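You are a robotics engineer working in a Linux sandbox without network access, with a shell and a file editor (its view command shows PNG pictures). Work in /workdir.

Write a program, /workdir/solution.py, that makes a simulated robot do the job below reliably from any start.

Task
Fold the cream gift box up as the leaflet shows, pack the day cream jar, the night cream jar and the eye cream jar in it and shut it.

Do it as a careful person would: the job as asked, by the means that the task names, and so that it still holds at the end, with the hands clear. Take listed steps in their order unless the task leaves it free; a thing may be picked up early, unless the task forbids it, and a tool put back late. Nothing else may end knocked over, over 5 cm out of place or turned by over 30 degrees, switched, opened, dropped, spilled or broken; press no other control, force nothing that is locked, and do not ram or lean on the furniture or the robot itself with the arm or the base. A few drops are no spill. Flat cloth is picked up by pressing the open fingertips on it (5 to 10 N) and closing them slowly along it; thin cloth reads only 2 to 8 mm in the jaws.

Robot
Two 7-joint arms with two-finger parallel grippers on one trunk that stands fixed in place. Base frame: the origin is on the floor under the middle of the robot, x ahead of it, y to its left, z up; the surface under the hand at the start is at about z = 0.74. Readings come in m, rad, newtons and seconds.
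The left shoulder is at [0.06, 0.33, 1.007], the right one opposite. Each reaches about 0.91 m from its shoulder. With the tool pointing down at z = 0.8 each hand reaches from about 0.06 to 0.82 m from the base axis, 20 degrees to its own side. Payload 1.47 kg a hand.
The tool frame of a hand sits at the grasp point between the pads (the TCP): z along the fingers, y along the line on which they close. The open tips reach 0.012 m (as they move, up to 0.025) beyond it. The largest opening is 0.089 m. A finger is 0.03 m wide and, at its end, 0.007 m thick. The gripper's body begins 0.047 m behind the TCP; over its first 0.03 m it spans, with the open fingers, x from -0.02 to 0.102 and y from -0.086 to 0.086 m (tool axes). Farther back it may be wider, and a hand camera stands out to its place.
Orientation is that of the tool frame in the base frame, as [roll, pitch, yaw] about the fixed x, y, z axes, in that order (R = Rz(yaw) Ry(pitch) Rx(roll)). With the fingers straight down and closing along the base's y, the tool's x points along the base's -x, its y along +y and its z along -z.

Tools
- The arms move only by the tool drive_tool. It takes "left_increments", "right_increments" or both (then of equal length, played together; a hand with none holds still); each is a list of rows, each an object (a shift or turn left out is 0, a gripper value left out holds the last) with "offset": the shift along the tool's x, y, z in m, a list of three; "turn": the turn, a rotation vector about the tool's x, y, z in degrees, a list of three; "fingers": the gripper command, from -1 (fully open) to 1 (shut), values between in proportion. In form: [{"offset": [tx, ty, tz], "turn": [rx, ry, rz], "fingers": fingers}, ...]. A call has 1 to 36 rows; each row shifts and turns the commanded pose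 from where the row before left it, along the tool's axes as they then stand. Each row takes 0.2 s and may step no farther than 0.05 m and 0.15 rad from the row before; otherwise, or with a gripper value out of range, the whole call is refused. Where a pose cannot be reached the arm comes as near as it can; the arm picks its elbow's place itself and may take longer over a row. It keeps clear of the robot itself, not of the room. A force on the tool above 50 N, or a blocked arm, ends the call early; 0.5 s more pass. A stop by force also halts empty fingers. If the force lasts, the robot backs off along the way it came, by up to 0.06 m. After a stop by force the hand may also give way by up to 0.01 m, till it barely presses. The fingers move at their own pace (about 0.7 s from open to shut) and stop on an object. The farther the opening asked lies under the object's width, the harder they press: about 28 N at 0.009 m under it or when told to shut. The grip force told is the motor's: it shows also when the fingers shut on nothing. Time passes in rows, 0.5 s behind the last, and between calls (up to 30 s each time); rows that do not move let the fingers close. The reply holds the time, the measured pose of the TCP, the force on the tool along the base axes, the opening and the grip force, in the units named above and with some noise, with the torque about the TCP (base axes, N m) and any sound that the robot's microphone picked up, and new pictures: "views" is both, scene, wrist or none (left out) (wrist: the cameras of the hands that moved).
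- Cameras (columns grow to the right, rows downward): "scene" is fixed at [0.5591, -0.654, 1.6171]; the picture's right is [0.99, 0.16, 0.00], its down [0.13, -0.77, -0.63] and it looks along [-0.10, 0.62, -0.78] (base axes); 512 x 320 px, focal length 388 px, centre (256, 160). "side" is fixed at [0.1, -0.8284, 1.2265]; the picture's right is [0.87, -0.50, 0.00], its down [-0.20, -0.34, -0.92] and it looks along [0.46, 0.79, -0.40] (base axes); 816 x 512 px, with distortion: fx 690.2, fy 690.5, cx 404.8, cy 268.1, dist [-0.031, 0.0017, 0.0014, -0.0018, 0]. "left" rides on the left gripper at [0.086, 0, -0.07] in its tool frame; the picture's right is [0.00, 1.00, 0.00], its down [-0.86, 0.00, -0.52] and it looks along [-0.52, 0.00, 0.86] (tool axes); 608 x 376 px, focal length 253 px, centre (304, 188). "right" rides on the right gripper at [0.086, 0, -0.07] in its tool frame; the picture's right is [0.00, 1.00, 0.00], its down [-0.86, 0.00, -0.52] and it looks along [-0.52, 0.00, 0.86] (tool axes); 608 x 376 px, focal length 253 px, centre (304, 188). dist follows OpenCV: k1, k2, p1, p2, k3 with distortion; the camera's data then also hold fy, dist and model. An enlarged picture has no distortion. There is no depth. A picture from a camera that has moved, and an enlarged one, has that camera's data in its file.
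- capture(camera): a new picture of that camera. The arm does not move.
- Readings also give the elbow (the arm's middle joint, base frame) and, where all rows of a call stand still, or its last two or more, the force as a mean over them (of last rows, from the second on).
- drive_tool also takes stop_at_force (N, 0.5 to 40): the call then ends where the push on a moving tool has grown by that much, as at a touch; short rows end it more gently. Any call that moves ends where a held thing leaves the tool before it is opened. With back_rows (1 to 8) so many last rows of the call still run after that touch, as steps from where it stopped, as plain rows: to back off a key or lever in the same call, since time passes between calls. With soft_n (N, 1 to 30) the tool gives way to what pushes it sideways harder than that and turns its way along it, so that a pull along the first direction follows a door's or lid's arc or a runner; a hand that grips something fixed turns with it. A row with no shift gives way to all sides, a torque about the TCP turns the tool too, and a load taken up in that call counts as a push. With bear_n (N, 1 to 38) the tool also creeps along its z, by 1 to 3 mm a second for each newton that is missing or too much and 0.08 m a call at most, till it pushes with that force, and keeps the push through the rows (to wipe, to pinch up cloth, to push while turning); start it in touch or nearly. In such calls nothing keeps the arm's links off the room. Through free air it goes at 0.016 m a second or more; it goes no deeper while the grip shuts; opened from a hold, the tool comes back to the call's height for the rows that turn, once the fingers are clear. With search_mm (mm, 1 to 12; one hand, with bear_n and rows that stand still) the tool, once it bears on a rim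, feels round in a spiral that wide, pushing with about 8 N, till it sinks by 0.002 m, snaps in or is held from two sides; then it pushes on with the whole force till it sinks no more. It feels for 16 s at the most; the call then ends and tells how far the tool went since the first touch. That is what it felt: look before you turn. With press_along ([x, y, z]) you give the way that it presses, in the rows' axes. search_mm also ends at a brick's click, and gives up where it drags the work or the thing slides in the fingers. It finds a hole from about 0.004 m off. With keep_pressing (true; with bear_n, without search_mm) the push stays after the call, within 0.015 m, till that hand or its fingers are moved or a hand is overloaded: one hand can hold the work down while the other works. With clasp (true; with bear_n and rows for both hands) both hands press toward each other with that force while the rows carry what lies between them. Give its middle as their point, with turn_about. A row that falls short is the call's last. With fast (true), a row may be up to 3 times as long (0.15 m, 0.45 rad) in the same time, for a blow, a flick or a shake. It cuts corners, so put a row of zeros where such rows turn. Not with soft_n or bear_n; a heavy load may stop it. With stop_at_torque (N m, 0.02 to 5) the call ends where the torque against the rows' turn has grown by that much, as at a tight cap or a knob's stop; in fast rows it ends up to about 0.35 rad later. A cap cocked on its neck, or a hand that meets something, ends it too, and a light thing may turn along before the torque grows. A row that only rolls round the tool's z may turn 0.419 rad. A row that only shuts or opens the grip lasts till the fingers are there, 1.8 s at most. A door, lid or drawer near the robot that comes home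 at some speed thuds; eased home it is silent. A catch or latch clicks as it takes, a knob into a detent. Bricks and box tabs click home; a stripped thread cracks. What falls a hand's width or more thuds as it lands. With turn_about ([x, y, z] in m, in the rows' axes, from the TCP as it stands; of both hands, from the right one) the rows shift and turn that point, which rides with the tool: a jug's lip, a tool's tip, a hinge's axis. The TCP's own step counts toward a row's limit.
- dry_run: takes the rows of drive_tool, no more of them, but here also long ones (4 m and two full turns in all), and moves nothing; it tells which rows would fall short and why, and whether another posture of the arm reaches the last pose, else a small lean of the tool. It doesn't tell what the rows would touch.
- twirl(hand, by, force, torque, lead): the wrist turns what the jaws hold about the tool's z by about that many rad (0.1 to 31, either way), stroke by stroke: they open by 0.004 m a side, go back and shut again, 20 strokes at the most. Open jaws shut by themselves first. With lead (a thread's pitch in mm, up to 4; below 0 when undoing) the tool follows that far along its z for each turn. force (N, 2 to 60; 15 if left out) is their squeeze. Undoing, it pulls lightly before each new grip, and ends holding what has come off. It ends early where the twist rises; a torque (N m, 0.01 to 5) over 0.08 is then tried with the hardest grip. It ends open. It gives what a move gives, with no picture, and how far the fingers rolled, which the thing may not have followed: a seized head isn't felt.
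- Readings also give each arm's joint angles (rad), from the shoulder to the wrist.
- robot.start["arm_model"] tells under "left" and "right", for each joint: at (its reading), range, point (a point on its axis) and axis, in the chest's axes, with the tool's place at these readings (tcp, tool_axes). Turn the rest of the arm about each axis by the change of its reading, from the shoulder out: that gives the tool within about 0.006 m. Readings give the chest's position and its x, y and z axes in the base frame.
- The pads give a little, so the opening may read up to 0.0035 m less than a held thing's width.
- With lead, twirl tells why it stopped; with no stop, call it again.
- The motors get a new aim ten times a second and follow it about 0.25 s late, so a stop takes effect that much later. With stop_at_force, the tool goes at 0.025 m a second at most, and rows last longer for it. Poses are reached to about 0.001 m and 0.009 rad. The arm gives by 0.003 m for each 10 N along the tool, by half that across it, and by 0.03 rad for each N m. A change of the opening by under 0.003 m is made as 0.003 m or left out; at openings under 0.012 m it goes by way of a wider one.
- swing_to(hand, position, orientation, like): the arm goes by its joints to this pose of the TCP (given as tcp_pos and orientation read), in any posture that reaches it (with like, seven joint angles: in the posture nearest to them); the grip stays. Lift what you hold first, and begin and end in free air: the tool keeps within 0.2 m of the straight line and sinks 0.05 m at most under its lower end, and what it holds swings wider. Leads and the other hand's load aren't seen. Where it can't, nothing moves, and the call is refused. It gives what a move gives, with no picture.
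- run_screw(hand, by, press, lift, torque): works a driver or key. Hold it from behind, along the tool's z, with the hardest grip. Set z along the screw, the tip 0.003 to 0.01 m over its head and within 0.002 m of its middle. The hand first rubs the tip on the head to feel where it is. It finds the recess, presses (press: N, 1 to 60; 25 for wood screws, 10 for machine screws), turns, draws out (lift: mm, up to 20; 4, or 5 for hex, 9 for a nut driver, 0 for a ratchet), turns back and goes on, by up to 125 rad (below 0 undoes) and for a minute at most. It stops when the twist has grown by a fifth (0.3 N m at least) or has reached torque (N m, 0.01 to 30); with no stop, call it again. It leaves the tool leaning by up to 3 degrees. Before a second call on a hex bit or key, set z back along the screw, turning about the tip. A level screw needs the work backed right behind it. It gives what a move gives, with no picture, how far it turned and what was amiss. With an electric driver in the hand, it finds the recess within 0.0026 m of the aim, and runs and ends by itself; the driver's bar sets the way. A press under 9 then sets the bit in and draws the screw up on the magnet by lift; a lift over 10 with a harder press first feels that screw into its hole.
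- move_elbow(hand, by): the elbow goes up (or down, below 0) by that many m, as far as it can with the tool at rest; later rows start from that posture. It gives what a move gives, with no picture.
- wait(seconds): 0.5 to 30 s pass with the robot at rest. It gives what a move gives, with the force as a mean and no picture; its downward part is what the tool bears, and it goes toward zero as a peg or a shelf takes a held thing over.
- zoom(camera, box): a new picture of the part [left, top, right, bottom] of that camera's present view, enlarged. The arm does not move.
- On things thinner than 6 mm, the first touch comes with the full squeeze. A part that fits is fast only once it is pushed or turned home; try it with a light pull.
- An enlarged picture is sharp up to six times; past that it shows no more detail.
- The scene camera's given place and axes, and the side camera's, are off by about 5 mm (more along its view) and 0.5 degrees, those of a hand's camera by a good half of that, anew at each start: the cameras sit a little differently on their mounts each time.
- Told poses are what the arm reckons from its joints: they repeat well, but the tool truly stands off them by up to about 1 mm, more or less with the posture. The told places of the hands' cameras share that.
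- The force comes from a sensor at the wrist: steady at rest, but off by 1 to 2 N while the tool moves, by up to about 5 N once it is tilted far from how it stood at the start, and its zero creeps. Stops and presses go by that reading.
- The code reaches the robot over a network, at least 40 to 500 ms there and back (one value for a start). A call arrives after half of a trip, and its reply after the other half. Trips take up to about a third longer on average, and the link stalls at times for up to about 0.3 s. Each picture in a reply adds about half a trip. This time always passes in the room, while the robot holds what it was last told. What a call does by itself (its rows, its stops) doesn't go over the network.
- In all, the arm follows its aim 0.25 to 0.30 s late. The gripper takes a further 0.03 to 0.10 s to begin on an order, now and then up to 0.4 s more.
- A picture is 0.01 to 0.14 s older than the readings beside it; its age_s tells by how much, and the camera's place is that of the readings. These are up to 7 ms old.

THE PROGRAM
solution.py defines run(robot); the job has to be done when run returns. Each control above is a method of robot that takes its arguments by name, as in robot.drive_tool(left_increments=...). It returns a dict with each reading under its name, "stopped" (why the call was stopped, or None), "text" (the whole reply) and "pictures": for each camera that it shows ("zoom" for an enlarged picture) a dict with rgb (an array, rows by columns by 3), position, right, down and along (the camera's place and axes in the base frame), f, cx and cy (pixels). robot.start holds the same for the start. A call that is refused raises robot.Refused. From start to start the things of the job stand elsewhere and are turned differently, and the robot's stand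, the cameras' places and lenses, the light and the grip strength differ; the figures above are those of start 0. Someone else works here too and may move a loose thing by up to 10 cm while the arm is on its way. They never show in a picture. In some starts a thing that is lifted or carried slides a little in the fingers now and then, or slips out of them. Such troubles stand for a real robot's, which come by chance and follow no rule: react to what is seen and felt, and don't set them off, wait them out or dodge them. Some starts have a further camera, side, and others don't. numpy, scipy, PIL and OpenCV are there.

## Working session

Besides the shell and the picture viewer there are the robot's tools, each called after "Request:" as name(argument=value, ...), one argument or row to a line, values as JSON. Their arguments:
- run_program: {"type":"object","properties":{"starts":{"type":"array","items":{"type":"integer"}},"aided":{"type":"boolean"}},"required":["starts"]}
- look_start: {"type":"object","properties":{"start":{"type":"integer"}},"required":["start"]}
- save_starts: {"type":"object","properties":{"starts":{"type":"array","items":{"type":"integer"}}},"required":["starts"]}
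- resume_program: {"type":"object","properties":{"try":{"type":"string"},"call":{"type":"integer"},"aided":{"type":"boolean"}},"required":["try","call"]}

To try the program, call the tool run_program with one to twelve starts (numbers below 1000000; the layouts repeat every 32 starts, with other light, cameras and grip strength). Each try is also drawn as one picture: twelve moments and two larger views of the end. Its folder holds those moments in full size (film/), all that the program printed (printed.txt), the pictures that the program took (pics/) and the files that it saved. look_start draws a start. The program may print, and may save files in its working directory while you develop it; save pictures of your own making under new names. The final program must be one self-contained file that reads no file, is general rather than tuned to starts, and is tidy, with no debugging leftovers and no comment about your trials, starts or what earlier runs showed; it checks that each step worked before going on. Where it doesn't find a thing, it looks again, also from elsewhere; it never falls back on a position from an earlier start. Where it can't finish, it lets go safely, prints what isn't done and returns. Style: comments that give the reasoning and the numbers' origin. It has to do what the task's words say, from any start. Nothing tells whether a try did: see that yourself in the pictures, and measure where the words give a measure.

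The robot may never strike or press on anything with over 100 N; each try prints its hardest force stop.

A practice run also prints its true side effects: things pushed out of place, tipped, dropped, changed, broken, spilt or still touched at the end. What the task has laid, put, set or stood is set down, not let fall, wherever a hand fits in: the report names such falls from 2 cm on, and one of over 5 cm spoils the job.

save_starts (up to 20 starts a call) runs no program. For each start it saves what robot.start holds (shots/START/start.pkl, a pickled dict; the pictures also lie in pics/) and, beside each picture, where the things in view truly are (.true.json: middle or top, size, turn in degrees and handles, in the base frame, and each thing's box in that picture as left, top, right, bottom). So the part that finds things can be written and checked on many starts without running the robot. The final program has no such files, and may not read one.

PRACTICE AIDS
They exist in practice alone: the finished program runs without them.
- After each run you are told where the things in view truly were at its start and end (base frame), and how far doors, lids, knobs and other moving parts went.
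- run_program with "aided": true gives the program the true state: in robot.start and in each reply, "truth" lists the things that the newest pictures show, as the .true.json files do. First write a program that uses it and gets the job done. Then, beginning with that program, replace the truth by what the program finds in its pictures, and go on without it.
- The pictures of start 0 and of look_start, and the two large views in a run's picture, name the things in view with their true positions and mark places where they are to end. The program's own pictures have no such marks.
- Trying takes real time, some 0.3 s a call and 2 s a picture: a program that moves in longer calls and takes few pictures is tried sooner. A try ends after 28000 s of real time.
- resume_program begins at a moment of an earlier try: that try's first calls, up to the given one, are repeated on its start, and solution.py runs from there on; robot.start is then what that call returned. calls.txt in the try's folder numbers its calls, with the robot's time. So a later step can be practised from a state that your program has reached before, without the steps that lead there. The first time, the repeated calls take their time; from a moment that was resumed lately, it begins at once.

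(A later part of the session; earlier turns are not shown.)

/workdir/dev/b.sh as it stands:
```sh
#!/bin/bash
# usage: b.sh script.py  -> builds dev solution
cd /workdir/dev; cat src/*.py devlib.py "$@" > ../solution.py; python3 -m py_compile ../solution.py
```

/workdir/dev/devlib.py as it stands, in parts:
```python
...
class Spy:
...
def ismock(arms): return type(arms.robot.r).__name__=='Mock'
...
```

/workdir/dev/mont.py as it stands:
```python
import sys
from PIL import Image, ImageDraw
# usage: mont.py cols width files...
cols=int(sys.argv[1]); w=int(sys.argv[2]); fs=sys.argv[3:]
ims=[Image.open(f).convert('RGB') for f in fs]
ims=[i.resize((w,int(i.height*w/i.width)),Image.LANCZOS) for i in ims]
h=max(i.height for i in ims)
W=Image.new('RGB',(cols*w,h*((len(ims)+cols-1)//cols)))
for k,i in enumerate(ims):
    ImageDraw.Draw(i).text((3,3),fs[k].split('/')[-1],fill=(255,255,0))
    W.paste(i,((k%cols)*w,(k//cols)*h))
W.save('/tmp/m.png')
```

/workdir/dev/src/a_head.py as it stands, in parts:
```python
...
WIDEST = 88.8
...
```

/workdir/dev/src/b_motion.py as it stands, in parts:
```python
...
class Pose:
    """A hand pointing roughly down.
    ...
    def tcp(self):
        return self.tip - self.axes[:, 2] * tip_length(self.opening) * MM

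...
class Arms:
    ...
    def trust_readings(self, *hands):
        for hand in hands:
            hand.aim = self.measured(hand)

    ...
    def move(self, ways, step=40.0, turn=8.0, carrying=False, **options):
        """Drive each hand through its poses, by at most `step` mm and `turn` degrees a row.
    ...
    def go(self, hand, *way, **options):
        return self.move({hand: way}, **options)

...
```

Request:
resume_program(
  try="025_start29",
  call=216,
  aided=true,
)

```text
start 29: the program ran to its end; ended at 617 s after 87 calls; force stops 0; side effects: none; picture: runs/027_start29/film.png
truly, at the start (base frame, m): cream gift box middle [0.596, -0.028, 0.741], turned 12.0 degrees; day cream jar middle [0.49, 0.246, 0.752], turned -63.0 degrees; cream gift box inside top [0.596, -0.026, 0.743], turned 12.0 degrees; night cream jar middle [0.597, -0.283, 0.752], turned 97.0 degrees; eye cream jar middle [0.718, -0.28, 0.752], turned -36.0 degrees; cream gift box left front ear middle [0.502, -0.129, 0.741], turned to -0.0 degrees (shut 90.0, open 0.0); cream gift box left lid wing middle [0.464, 0.102, 0.741], turned to 0.0 degrees (shut 90.0, open 0.0); cream gift box inner wall middle [0.622, -0.153, 0.741], turned to 0.0 degrees (shut 90.0, open 0.0); cream gift box lid flap middle [0.551, 0.187, 0.741], turned to 0.0 degrees (shut 90.0, open 0.0); cream gift box wall top middle [0.617, -0.129, 0.741], turned to -0.0 degrees (shut 90.0, open 0.0); cream gift box lid middle [0.565, 0.12, 0.741], turned to -0.0 degrees (shut 90.0, open 0.0); cream gift box left back ear middle [0.47, 0.025, 0.741], turned to 0.0 degrees (shut 90.0, open 0.0); cream gift box front wall middle [0.612, -0.104, 0.741], turned to -0.0 degrees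 (shut 90.0, open 0.0); cream gift box back wall middle [0.58, 0.049, 0.741], turned to -0.0 degrees (shut 90.0, open 0.0); cream gift box left side middle [0.485, -0.051, 0.741], turned to 0.0 degrees (shut 90.0, open 0.0); cream gift box right lid wing middle [0.665, 0.144, 0.741], turned to 0.0 degrees (shut 90.0, open 0.0)
truly, at the end (base frame, m): cream gift box middle [0.561, -0.044, 0.741], turned -1.0 degrees; day cream jar middle [0.515, -0.04, 0.755], turned -64.0 degrees; cream gift box inside top [0.561, -0.043, 0.743], turned -1.0 degrees; night cream jar middle [0.56, -0.042, 0.755], turned 97.0 degrees; eye cream jar middle [0.609, -0.042, 0.755], turned -36.0 degrees; cream gift box wall top middle [0.56, -0.098, 0.785], turned to 82.2 degrees (shut 90.0, open 0.0); cream gift box front wall middle [0.56, -0.101, 0.763], turned to 89.4 degrees (shut 90.0, open 0.0); cream gift box lid flap middle [0.56, -0.09, 0.767], turned to 86.4 degrees (shut 90.0, open 0.0); cream gift box inner wall middle [0.56, -0.094, 0.764], turned to 96.7 degrees (shut 90.0, open 0.0); cream gift box right front ear middle [0.624, -0.099, 0.763], turned to 89.5 degrees (shut 90.0, open 0.0); cream gift box lid middle [0.561, -0.037, 0.784], turned to 93.1 degrees (shut 90.0, open 0.0); cream gift box back wall middle [0.562, 0.013, 0.763], turned to 87.1 degrees (shut 90.0, open 0.0); cream gift box right back ear middle [0.629, 0.008, 0.763], turned to 89.3 degrees (shut 90.0, open 0.0); cream gift box right lid wing middle [0.646, -0.041, 0.769], turned to 98.5 degrees (shut 90.0, open 0.0); cream gift box right side middle [0.653, -0.046, 0.763], turned to 89.2 degrees (shut 90.0, open 0.0); cream gift box left lid wing middle [0.477, -0.038, 0.769], turned to 99.7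 degrees (shut 90.0, open 0.0)
truly, parts that move: cream gift box left front ear turns from 90 (shut) to 0 (open) degrees: -0 at the start, -0 to -0 on the way, -0 at the end; cream gift box left lid wing turns from 90 (shut) to 0 (open) degrees: 0 at the start, 0 to 167.2 on the way, 99.7 at the end; cream gift box inner wall turns from 90 (shut) to 0 (open) degrees: 0 at the start, 0 to 98.3 on the way, 96.7 at the end; cream gift box lid flap turns from 90 (shut) to 0 (open) degrees: 0 at the start, 0 to 138.7 on the way, 86.4 at the end; cream gift box wall top turns from 90 (shut) to 0 (open) degrees: -0 at the start, -0 to 82.3 on the way, 82.2 at the end; cream gift box lid turns from 90 (shut) to 0 (open) degrees: -0 at the start, -0.1 to 93.1 on the way, 93.1 at the end; cream gift box left back ear turns from 90 (shut) to 0 (open) degrees: 0 at the start, 0 to 90.2 on the way, 89.3 at the end; cream gift box front wall turns from 90 (shut) to 0 (open) degrees: -0 at the start, -0 to 89.5 on the way, 89.4 at the end
.  -0.5 -0.1] w42
[26] put r: tip[ 0.7  2.6 11.6] err[0.7 0.1 0.4] F[ 0.2 -0.2 -0.6] w42
[32] jar r: tip[ 162.4 -236.     9.5] err[ 0.7 -0.1  1.5] F[ 0.  -0.3 -0.2] w42
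[34] put r: tip[48.4  2.8 11.7] err[0.4 0.3 0.5] F[-0.1 -0.3 -0.7] w42
[40] jar l: tip[-75.  286.9   7.6] err[-0.   0.7 -0.4] F[ 0.1  0.2 -0.2] w42
[42] put l: tip[-46.8   3.   10.1] err[ 1.2  0.5 -1.1] F[ 0.1  0.3 -0.5] w42
[46] LOOK packed  | c=[0.56, -0.041, 0.741] yaw=-1.0 tilt=0
[49] hold r: tip[  1.4 -49.5  48.3] err[ 4.6  1.9 -2.8] F[ 1.4  1.  11.8] w0
[50] back up l: tip[ -0.2  50.3 124.7] err[-0.2  1.1  0.4] F[-0.3  1.2 -0.1] w0 r: tip[  1.2 -50.3  48. ] err[ 4.4  1.1 -3.1] F[ 0.6 -0.6 12.4] w0
[51] back up: bw=91 lid=7 | c=[0.56, -0.041, 0.743] yaw=-1.0 tilt=1
[52] half l: tip[-0.7 -3.6 97.1] err[-0.7  1.5  1.5] F[0.2 2.  0.7] w0 r: tip[  1.2 -50.8  47.9] err[ 4.4  0.7 -3.2] F[ 0.3 -1.5 12.7] w0
[53] half: lid=49 | c=[0.561, -0.041, 0.743] yaw=-1.0 tilt=2
[56] alone: beR=90 beL=90 | c=[0.56, -0.044, 0.741] yaw=-1.0 tilt=0
[58] lid: lid=64 | c=[0.56, -0.044, 0.741] yaw=-1.0 tilt=0
[60] tuck l: tip[ -0.4 -14.7  79.5] err[-0.4  1.6  1.7] F[-0.8  2.1  2.7] w0 r: tip[ -0.7 -48.8  54.1] err[-0.7 -0.   0.1] F[ 0.8 -3.  -1.9] w0
[61] tuck: fl=109 | c=[0.561, -0.044, 0.741] yaw=-1.0 tilt=0
[62] in l: tip[ -0.  -18.   70.7] err[-0.   2.3  3.7] F[-1.1  4.5  5.5] w0 r: tip[ -0.4 -50.8  52.8] err[-0.4 -1.9 -1.1] F[ 0.7 -5.5 -3.6] w0
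[63] in: lid=71 fl=107 | c=[0.561, -0.044, 0.741] yaw=-1.0 tilt=0
[65] alone: lid=73 fl=99 | c=[0.561, -0.044, 0.741] yaw=-1.0 tilt=0
[66] lid 87 l: tip[ -0.5 -22.2  54.3] err[-0.5  1.   1.2] F[0.  0.  2.1] w0
[67] lid: lid=85 fl=94 | c=[0.561, -0.044, 0.741] yaw=-1.0 tilt=0
[69]   eased: bw=87 lid=84 fl=92 | c=[0.561, -0.044, 0.741] yaw=-1.0 tilt=0
[70] lid 89 l: tip[ -0.5 -22.7  51.9] err[-0.5  0.8  1.4] F[0.1 0.  1.7] w0
[71] lid: lid=90 fl=89 | c=[0.561, -0.044, 0.741] yaw=-1.0 tilt=0
[73]   eased:  | c=[0.561, -0.044, 0.741] yaw=-1.0 tilt=0
[74] lid 91 l: tip[ -0.3 -23.5  49.6] err[-0.3  0.1  1.7] F[-0.4  0.5  2.2] w0
[75] lid: bw=88 lid=91 | c=[0.561, -0.044, 0.741] yaw=-1.0 tilt=0
[77]   eased: fl=88 | c=[0.561, -0.044, 0.741] yaw=-1.0 tilt=0
[78] lid 93 l: tip[ -0.6 -23.6  47.6] err[-0.6  0.1  2.3] F[-0.4  0.3  2.5] w0
[79] lid: lid=93 | c=[0.561, -0.044, 0.741] yaw=-1.0 tilt=0
[81]   eased: fl=86 | c=[0.561, -0.044, 0.741] yaw=-1.0 tilt=0
[84] LOOK shut  | c=[0.561, -0.044, 0.741] yaw=-1.0 tilt=0
[87] LOOK later  | c=[0.561, -0.044, 0.741] yaw=-1.0 tilt=0
```

```bash
cd /workdir; ls runs/016_start29/pics | grep left.png; python3 dev/mont.py 2 900 runs/019_start29/pics/116_{left,right}.png runs/019_start29/pics/152_{left,right}.png
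```

```text
000_left.png
005_left.png
019_left.png
043_left.png
066_left.png
088_left.png
109_left.png
```

View /tmp/m.png

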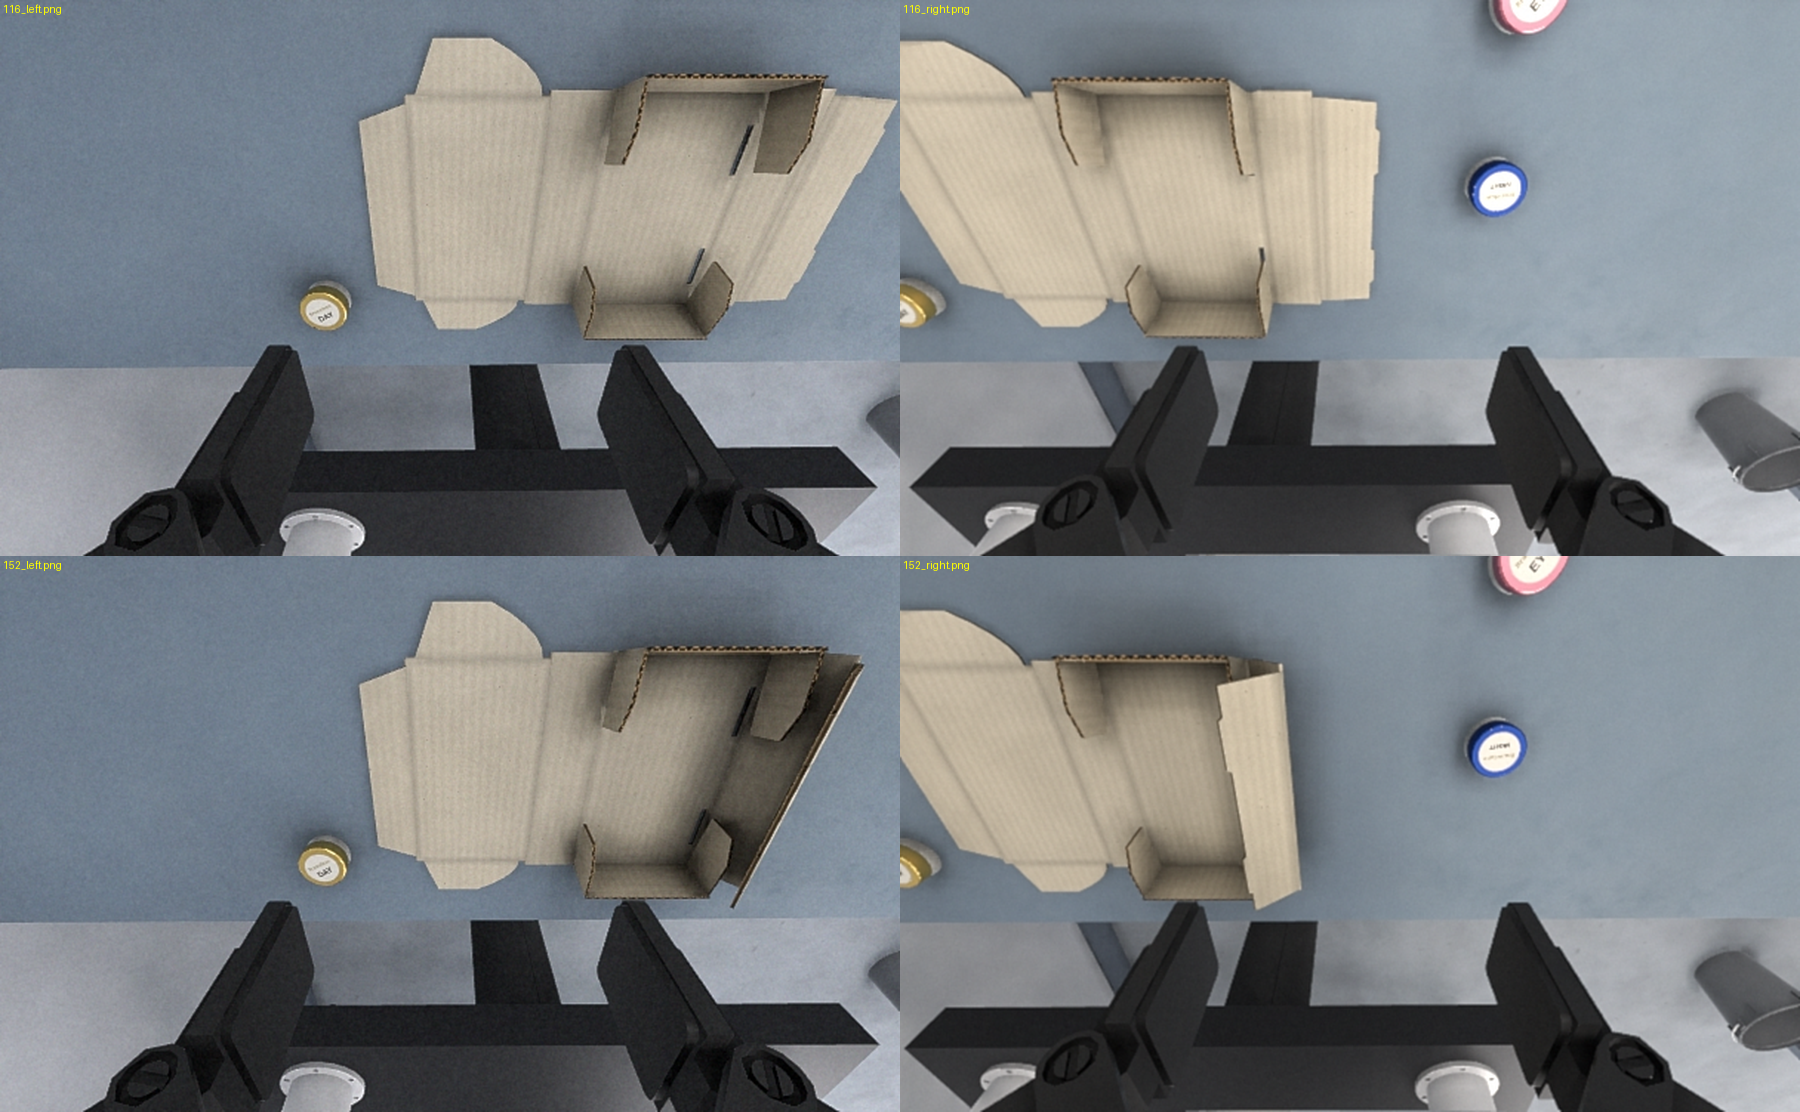

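```bash
cd /workdir; python3 - <<'E'
import pickle,numpy as np,cv2,json,glob
from PIL import Image
tiles=[]
for s in range(32):
    st=pickle.load(open(f'shots/{s}/start.pkl','rb'))
    p=st['pictures']['scene']
    xs=np.arange(1.15,0.15,-0.004); ys=np.arange(0.65,-0.65,-0.004)
    X,Y=np.meshgrid(xs,ys,indexing='ij'); P=np.stack([X,Y,np.full_like(X,0.74)],-1)-p['position']
    d=P@np.array(p['along']); u=P@np.array(p['right'])/d*p['f']+p['cx']; v=P@np.array(p['down'])/d*p['f']+p['cy']
    im=cv2.remap(np.array(p['rgb']),u.astype('f4'),v.astype('f4'),cv2.INTER_LINEAR)
    im=cv2.resize(im,(247,190),interpolation=cv2.INTER_AREA)
    cv2.putText(im,str(s),(2,14),0,0.5,(255,255,0),1); tiles.append(im)
Image.fromarray(np.vstack([np.hstack(tiles[i*8:i*8+8]) for i in range(4)])).save('/tmp/m.png')
for s in range(32):
    T={}
    for f in glob.glob(f'shots/{s}/pics/*.true.json'):
        t=json.load(open(f)); t=t if isinstance(t,list) else t['things']
        T.update({x['name']:x for x in t})
    b=T['cream gift box']
    print(s,b['centre'][:2],int(b['yaw']),[tuple(T[k]['centre'][:2]) for k in T if 'jar' in k and 'goal' not in k and 'centre' in T[k]],[k for k in T if 'cream' not in k])
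E
```

```text
0 [0.588, 0.023] 119 [(0.44, 0.186), (0.637, -0.213), (0.363, -0.269)] []
1 [0.586, -0.01] 20 [(0.436, 0.35), (0.532, -0.241), (0.697, -0.158)] []
2 [0.524, 0.054] -120 [(0.545, 0.281), (0.403, -0.204), (0.614, -0.222)] []
3 [0.64, -0.038] 86 [(0.483, 0.115), (0.704, -0.28), (0.465, -0.273)] []
4 [0.505, 0.132] 141 [(0.512, 0.379), (0.637, -0.219), (0.475, -0.136)] []
5 [0.579, -0.114] -60 [(0.642, 0.158), (0.512, -0.421), (0.726, -0.274)] []
6 [0.479, 0.13] -120 [(0.636, 0.419), (0.407, -0.135), (0.502, -0.288)] []
7 [0.562, -0.123] -82 [(0.553, 0.148), (0.769, -0.343), (0.555, -0.32)] []
8 [0.609, 0.064] -12 [(0.403, 0.234), (0.404, -0.142), (0.517, -0.146)] []
9 [0.456, 0.016] -127 [(0.503, 0.302), (0.44, -0.273), (0.421, -0.163)] []
10 [0.468, 0.014] 96 [(0.596, 0.217), (0.662, -0.208), (0.389, -0.161)] []
11 [0.571, -0.011] -75 [(0.542, 0.2), (0.641, -0.225), (0.534, -0.275)] []
12 [0.641, 0.049] -168 [(0.434, 0.031), (0.715, -0.272), (0.594, -0.325)] []
13 [0.523, 0.017] -95 [(0.575, 0.256), (0.422, -0.286), (0.637, -0.306)] []
14 [0.556, 0.121] 79 [(0.572, 0.431), (0.507, -0.059), (0.674, -0.133)] []
15 [0.469, -0.003] -57 [(0.535, 0.266), (0.29, -0.257), (0.602, -0.198)] []
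16 [0.559, 0.117] -129 [(0.422, 0.314), (0.468, -0.099), (0.569, -0.105)] []
17 [0.616, 0.01] 58 [(0.6, 0.261), (0.496, -0.369), (0.554, -0.255)] []
18 [0.583, -0.094] 117 [(0.52, 0.129), (0.574, -0.292), (0.699, -0.291)] []
19 [0.519, -0.091] -26 [(0.553, 0.19), (0.715, -0.371), (0.746, -0.196)] []
20 [0.644, -0.052] 64 [(0.484, 0.153), (0.604, -0.223), (0.475, -0.316)] []
21 [0.518, 0.026] -113 [(0.428, 0.188), (0.654, -0.18), (0.554, -0.244)] []
22 [0.559, -0.015] -77 [(0.62, 0.182), (0.461, -0.355), (0.686, -0.22)] []
23 [0.626, -0.03] 90 [(0.536, 0.225), (0.514, -0.352), (0.621, -0.249)] []
24 [0.593, 0.087] 139 [(0.502, 0.242), (0.503, -0.244), (0.653, -0.26)] []
25 [0.488, -0.055] 83 [(0.475, 0.239), (0.5, -0.335), (0.433, -0.224)] []
26 [0.548, 0.033] -90 [(0.704, 0.293), (0.437, -0.138), (0.51, -0.144)] []
27 [0.622, 0.106] -140 [(0.536, 0.284), (0.697, -0.187), (0.733, -0.309)] []
28 [0.648, 0.088] 77 [(0.432, 0.379), (0.523, -0.181), (0.606, -0.308)] []
29 [0.596, -0.028] 12 [(0.49, 0.246), (0.597, -0.283), (0.718, -0.28)] []
30 [0.473, 0.088] -58 [(0.45, 0.287), (0.502, -0.211), (0.463, -0.123)] []
31 [0.446, 0.06] 66 [(0.646, 0.346), (0.4, -0.149), (0.543, -0.247)] []
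```

View /tmp/m.png

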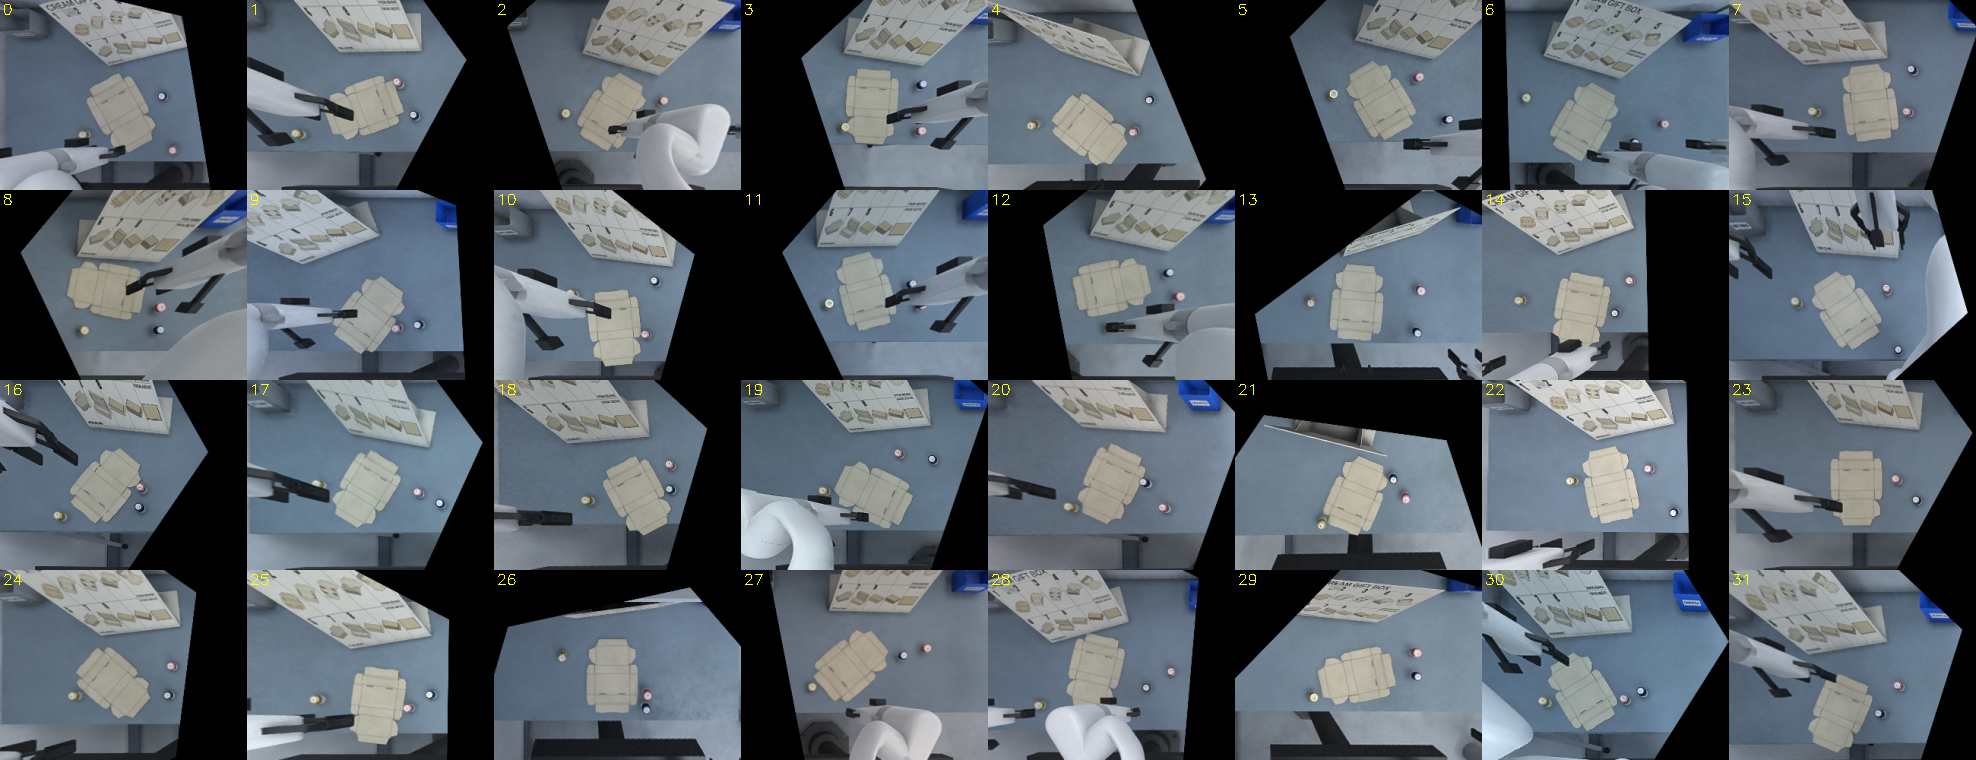

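```bash
cd /workdir/dev; cat > f7.py <<'E'
def run(robot):
    robot=Spy(robot); arms=Arms(robot); out=[robot.start]
    for h in arms.hands:
        p=Pose(np.array([0.56,0.2*h.side,1.0]),0.0,np.zeros(2),WIDEST)
        if ismock(arms): arms.go(h,p); continue
        arms.reply=arms.robot.swing_to(hand=h.name,position=p.tcp.tolist(),orientation=Rotation.from_matrix(p.axes).as_euler('xyz').tolist(),like=[0.25,0.15,0,1.9,0,1.7,0.25])
        arms.trust_readings(h)
    for tip,heading,lean in (((0.57,0.2,1.0),0,(0,0)),((0.60,0.2,1.03),0,(-35,0)),((0.56,0.17,1.0),-80,(-6,35))):
        ways={h:[Pose(np.array(tip)*[1,h.side,1],heading*h.side,np.array(lean,float)*[1,h.side],WIDEST)] for h in arms.hands}
        arms.move(ways,views='wrist'); out.append(arms.reply)
        print(arms.reply['left_joint angles'],arms.reply['right_joint angles'])
    pickle.dump([dict(r) for r in out],open('survey.pkl','wb'))
E
./b.sh f7.py; python3 mock.py; python3 - <<'E'
import pickle
st=pickle.load(open('/workdir/shots/0/start.pkl','rb'))
print([j['range'] for j in st['arm_model']['left']['joints']] if 'joints' in st['arm_model']['left'] else st['arm_model']['left'])
print({k:(v if k!='rgb' else v.shape) for k,v in st['pictures']['left'].items()})
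E
```

```text
[0, 0, 0, 0, 0, 0, 0] [0, 0, 0, 0, 0, 0, 0]
[0, 0, 0, 0, 0, 0, 0] [0, 0, 0, 0, 0, 0, 0]
[0, 0, 0, 0, 0, 0, 0] [0, 0, 0, 0, 0, 0, 0]
time 17.6
{'at': [0.67492, -0.31625, -0.25691, 2.07502, -0.07959, 1.37392, -2.69566], 'range': [[-3.05433, 3.05433], [-2.02458, 2.05949], [-3.05433, 3.05433], [-0.05236, 3.15905], [-3.05433, 3.05433], [-1.65806, 3.10669], [-3.05433, 3.05433]], 'point': [[0.06, 0.33, 0.0], [0.06, 0.33, 0.0], [-0.0111, 0.3869, 0.2785], [0.0349, 0.3672, 0.2943], [0.3542, 0.2214, 0.3029], [0.3542, 0.2214, 0.3029], [0.4227, 0.1885, 0.2059]], 'axis': [[0.0, 0.0, -1.0], [0.6248, 0.7807, 0.0], [0.2428, -0.1943, -0.9504], [0.4159, 0.906, -0.079], [-0.8847, 0.4231, 0.1958], [0.4313, 0.9022, -0.001], [0.0007, 0.0008, 1.0]], 'slides': [False, False, False, False, False, False, False], 'tcp': [0.4226, 0.1884, 0.0561], 'tool_axes': [[-1.0, 0.0, 0.0007], [0.0, 1.0, -0.0008], [-0.0007, -0.0008, -1.0]]}
{'position': array([0.3367, 0.1887, 1.1323]), 'right': array([-1.e-04,  1.e+00, -8.e-04]), 'down': array([8.555e-01, 4.000e-04, 5.178e-01]), 'along': array([ 5.178e-01, -6.000e-04, -8.555e-01]), 'f': 253.3, 'cx': 304.0, 'cy': 188.0, 'age_s': 0.049, 'rgb': (376, 608, 3)}
```

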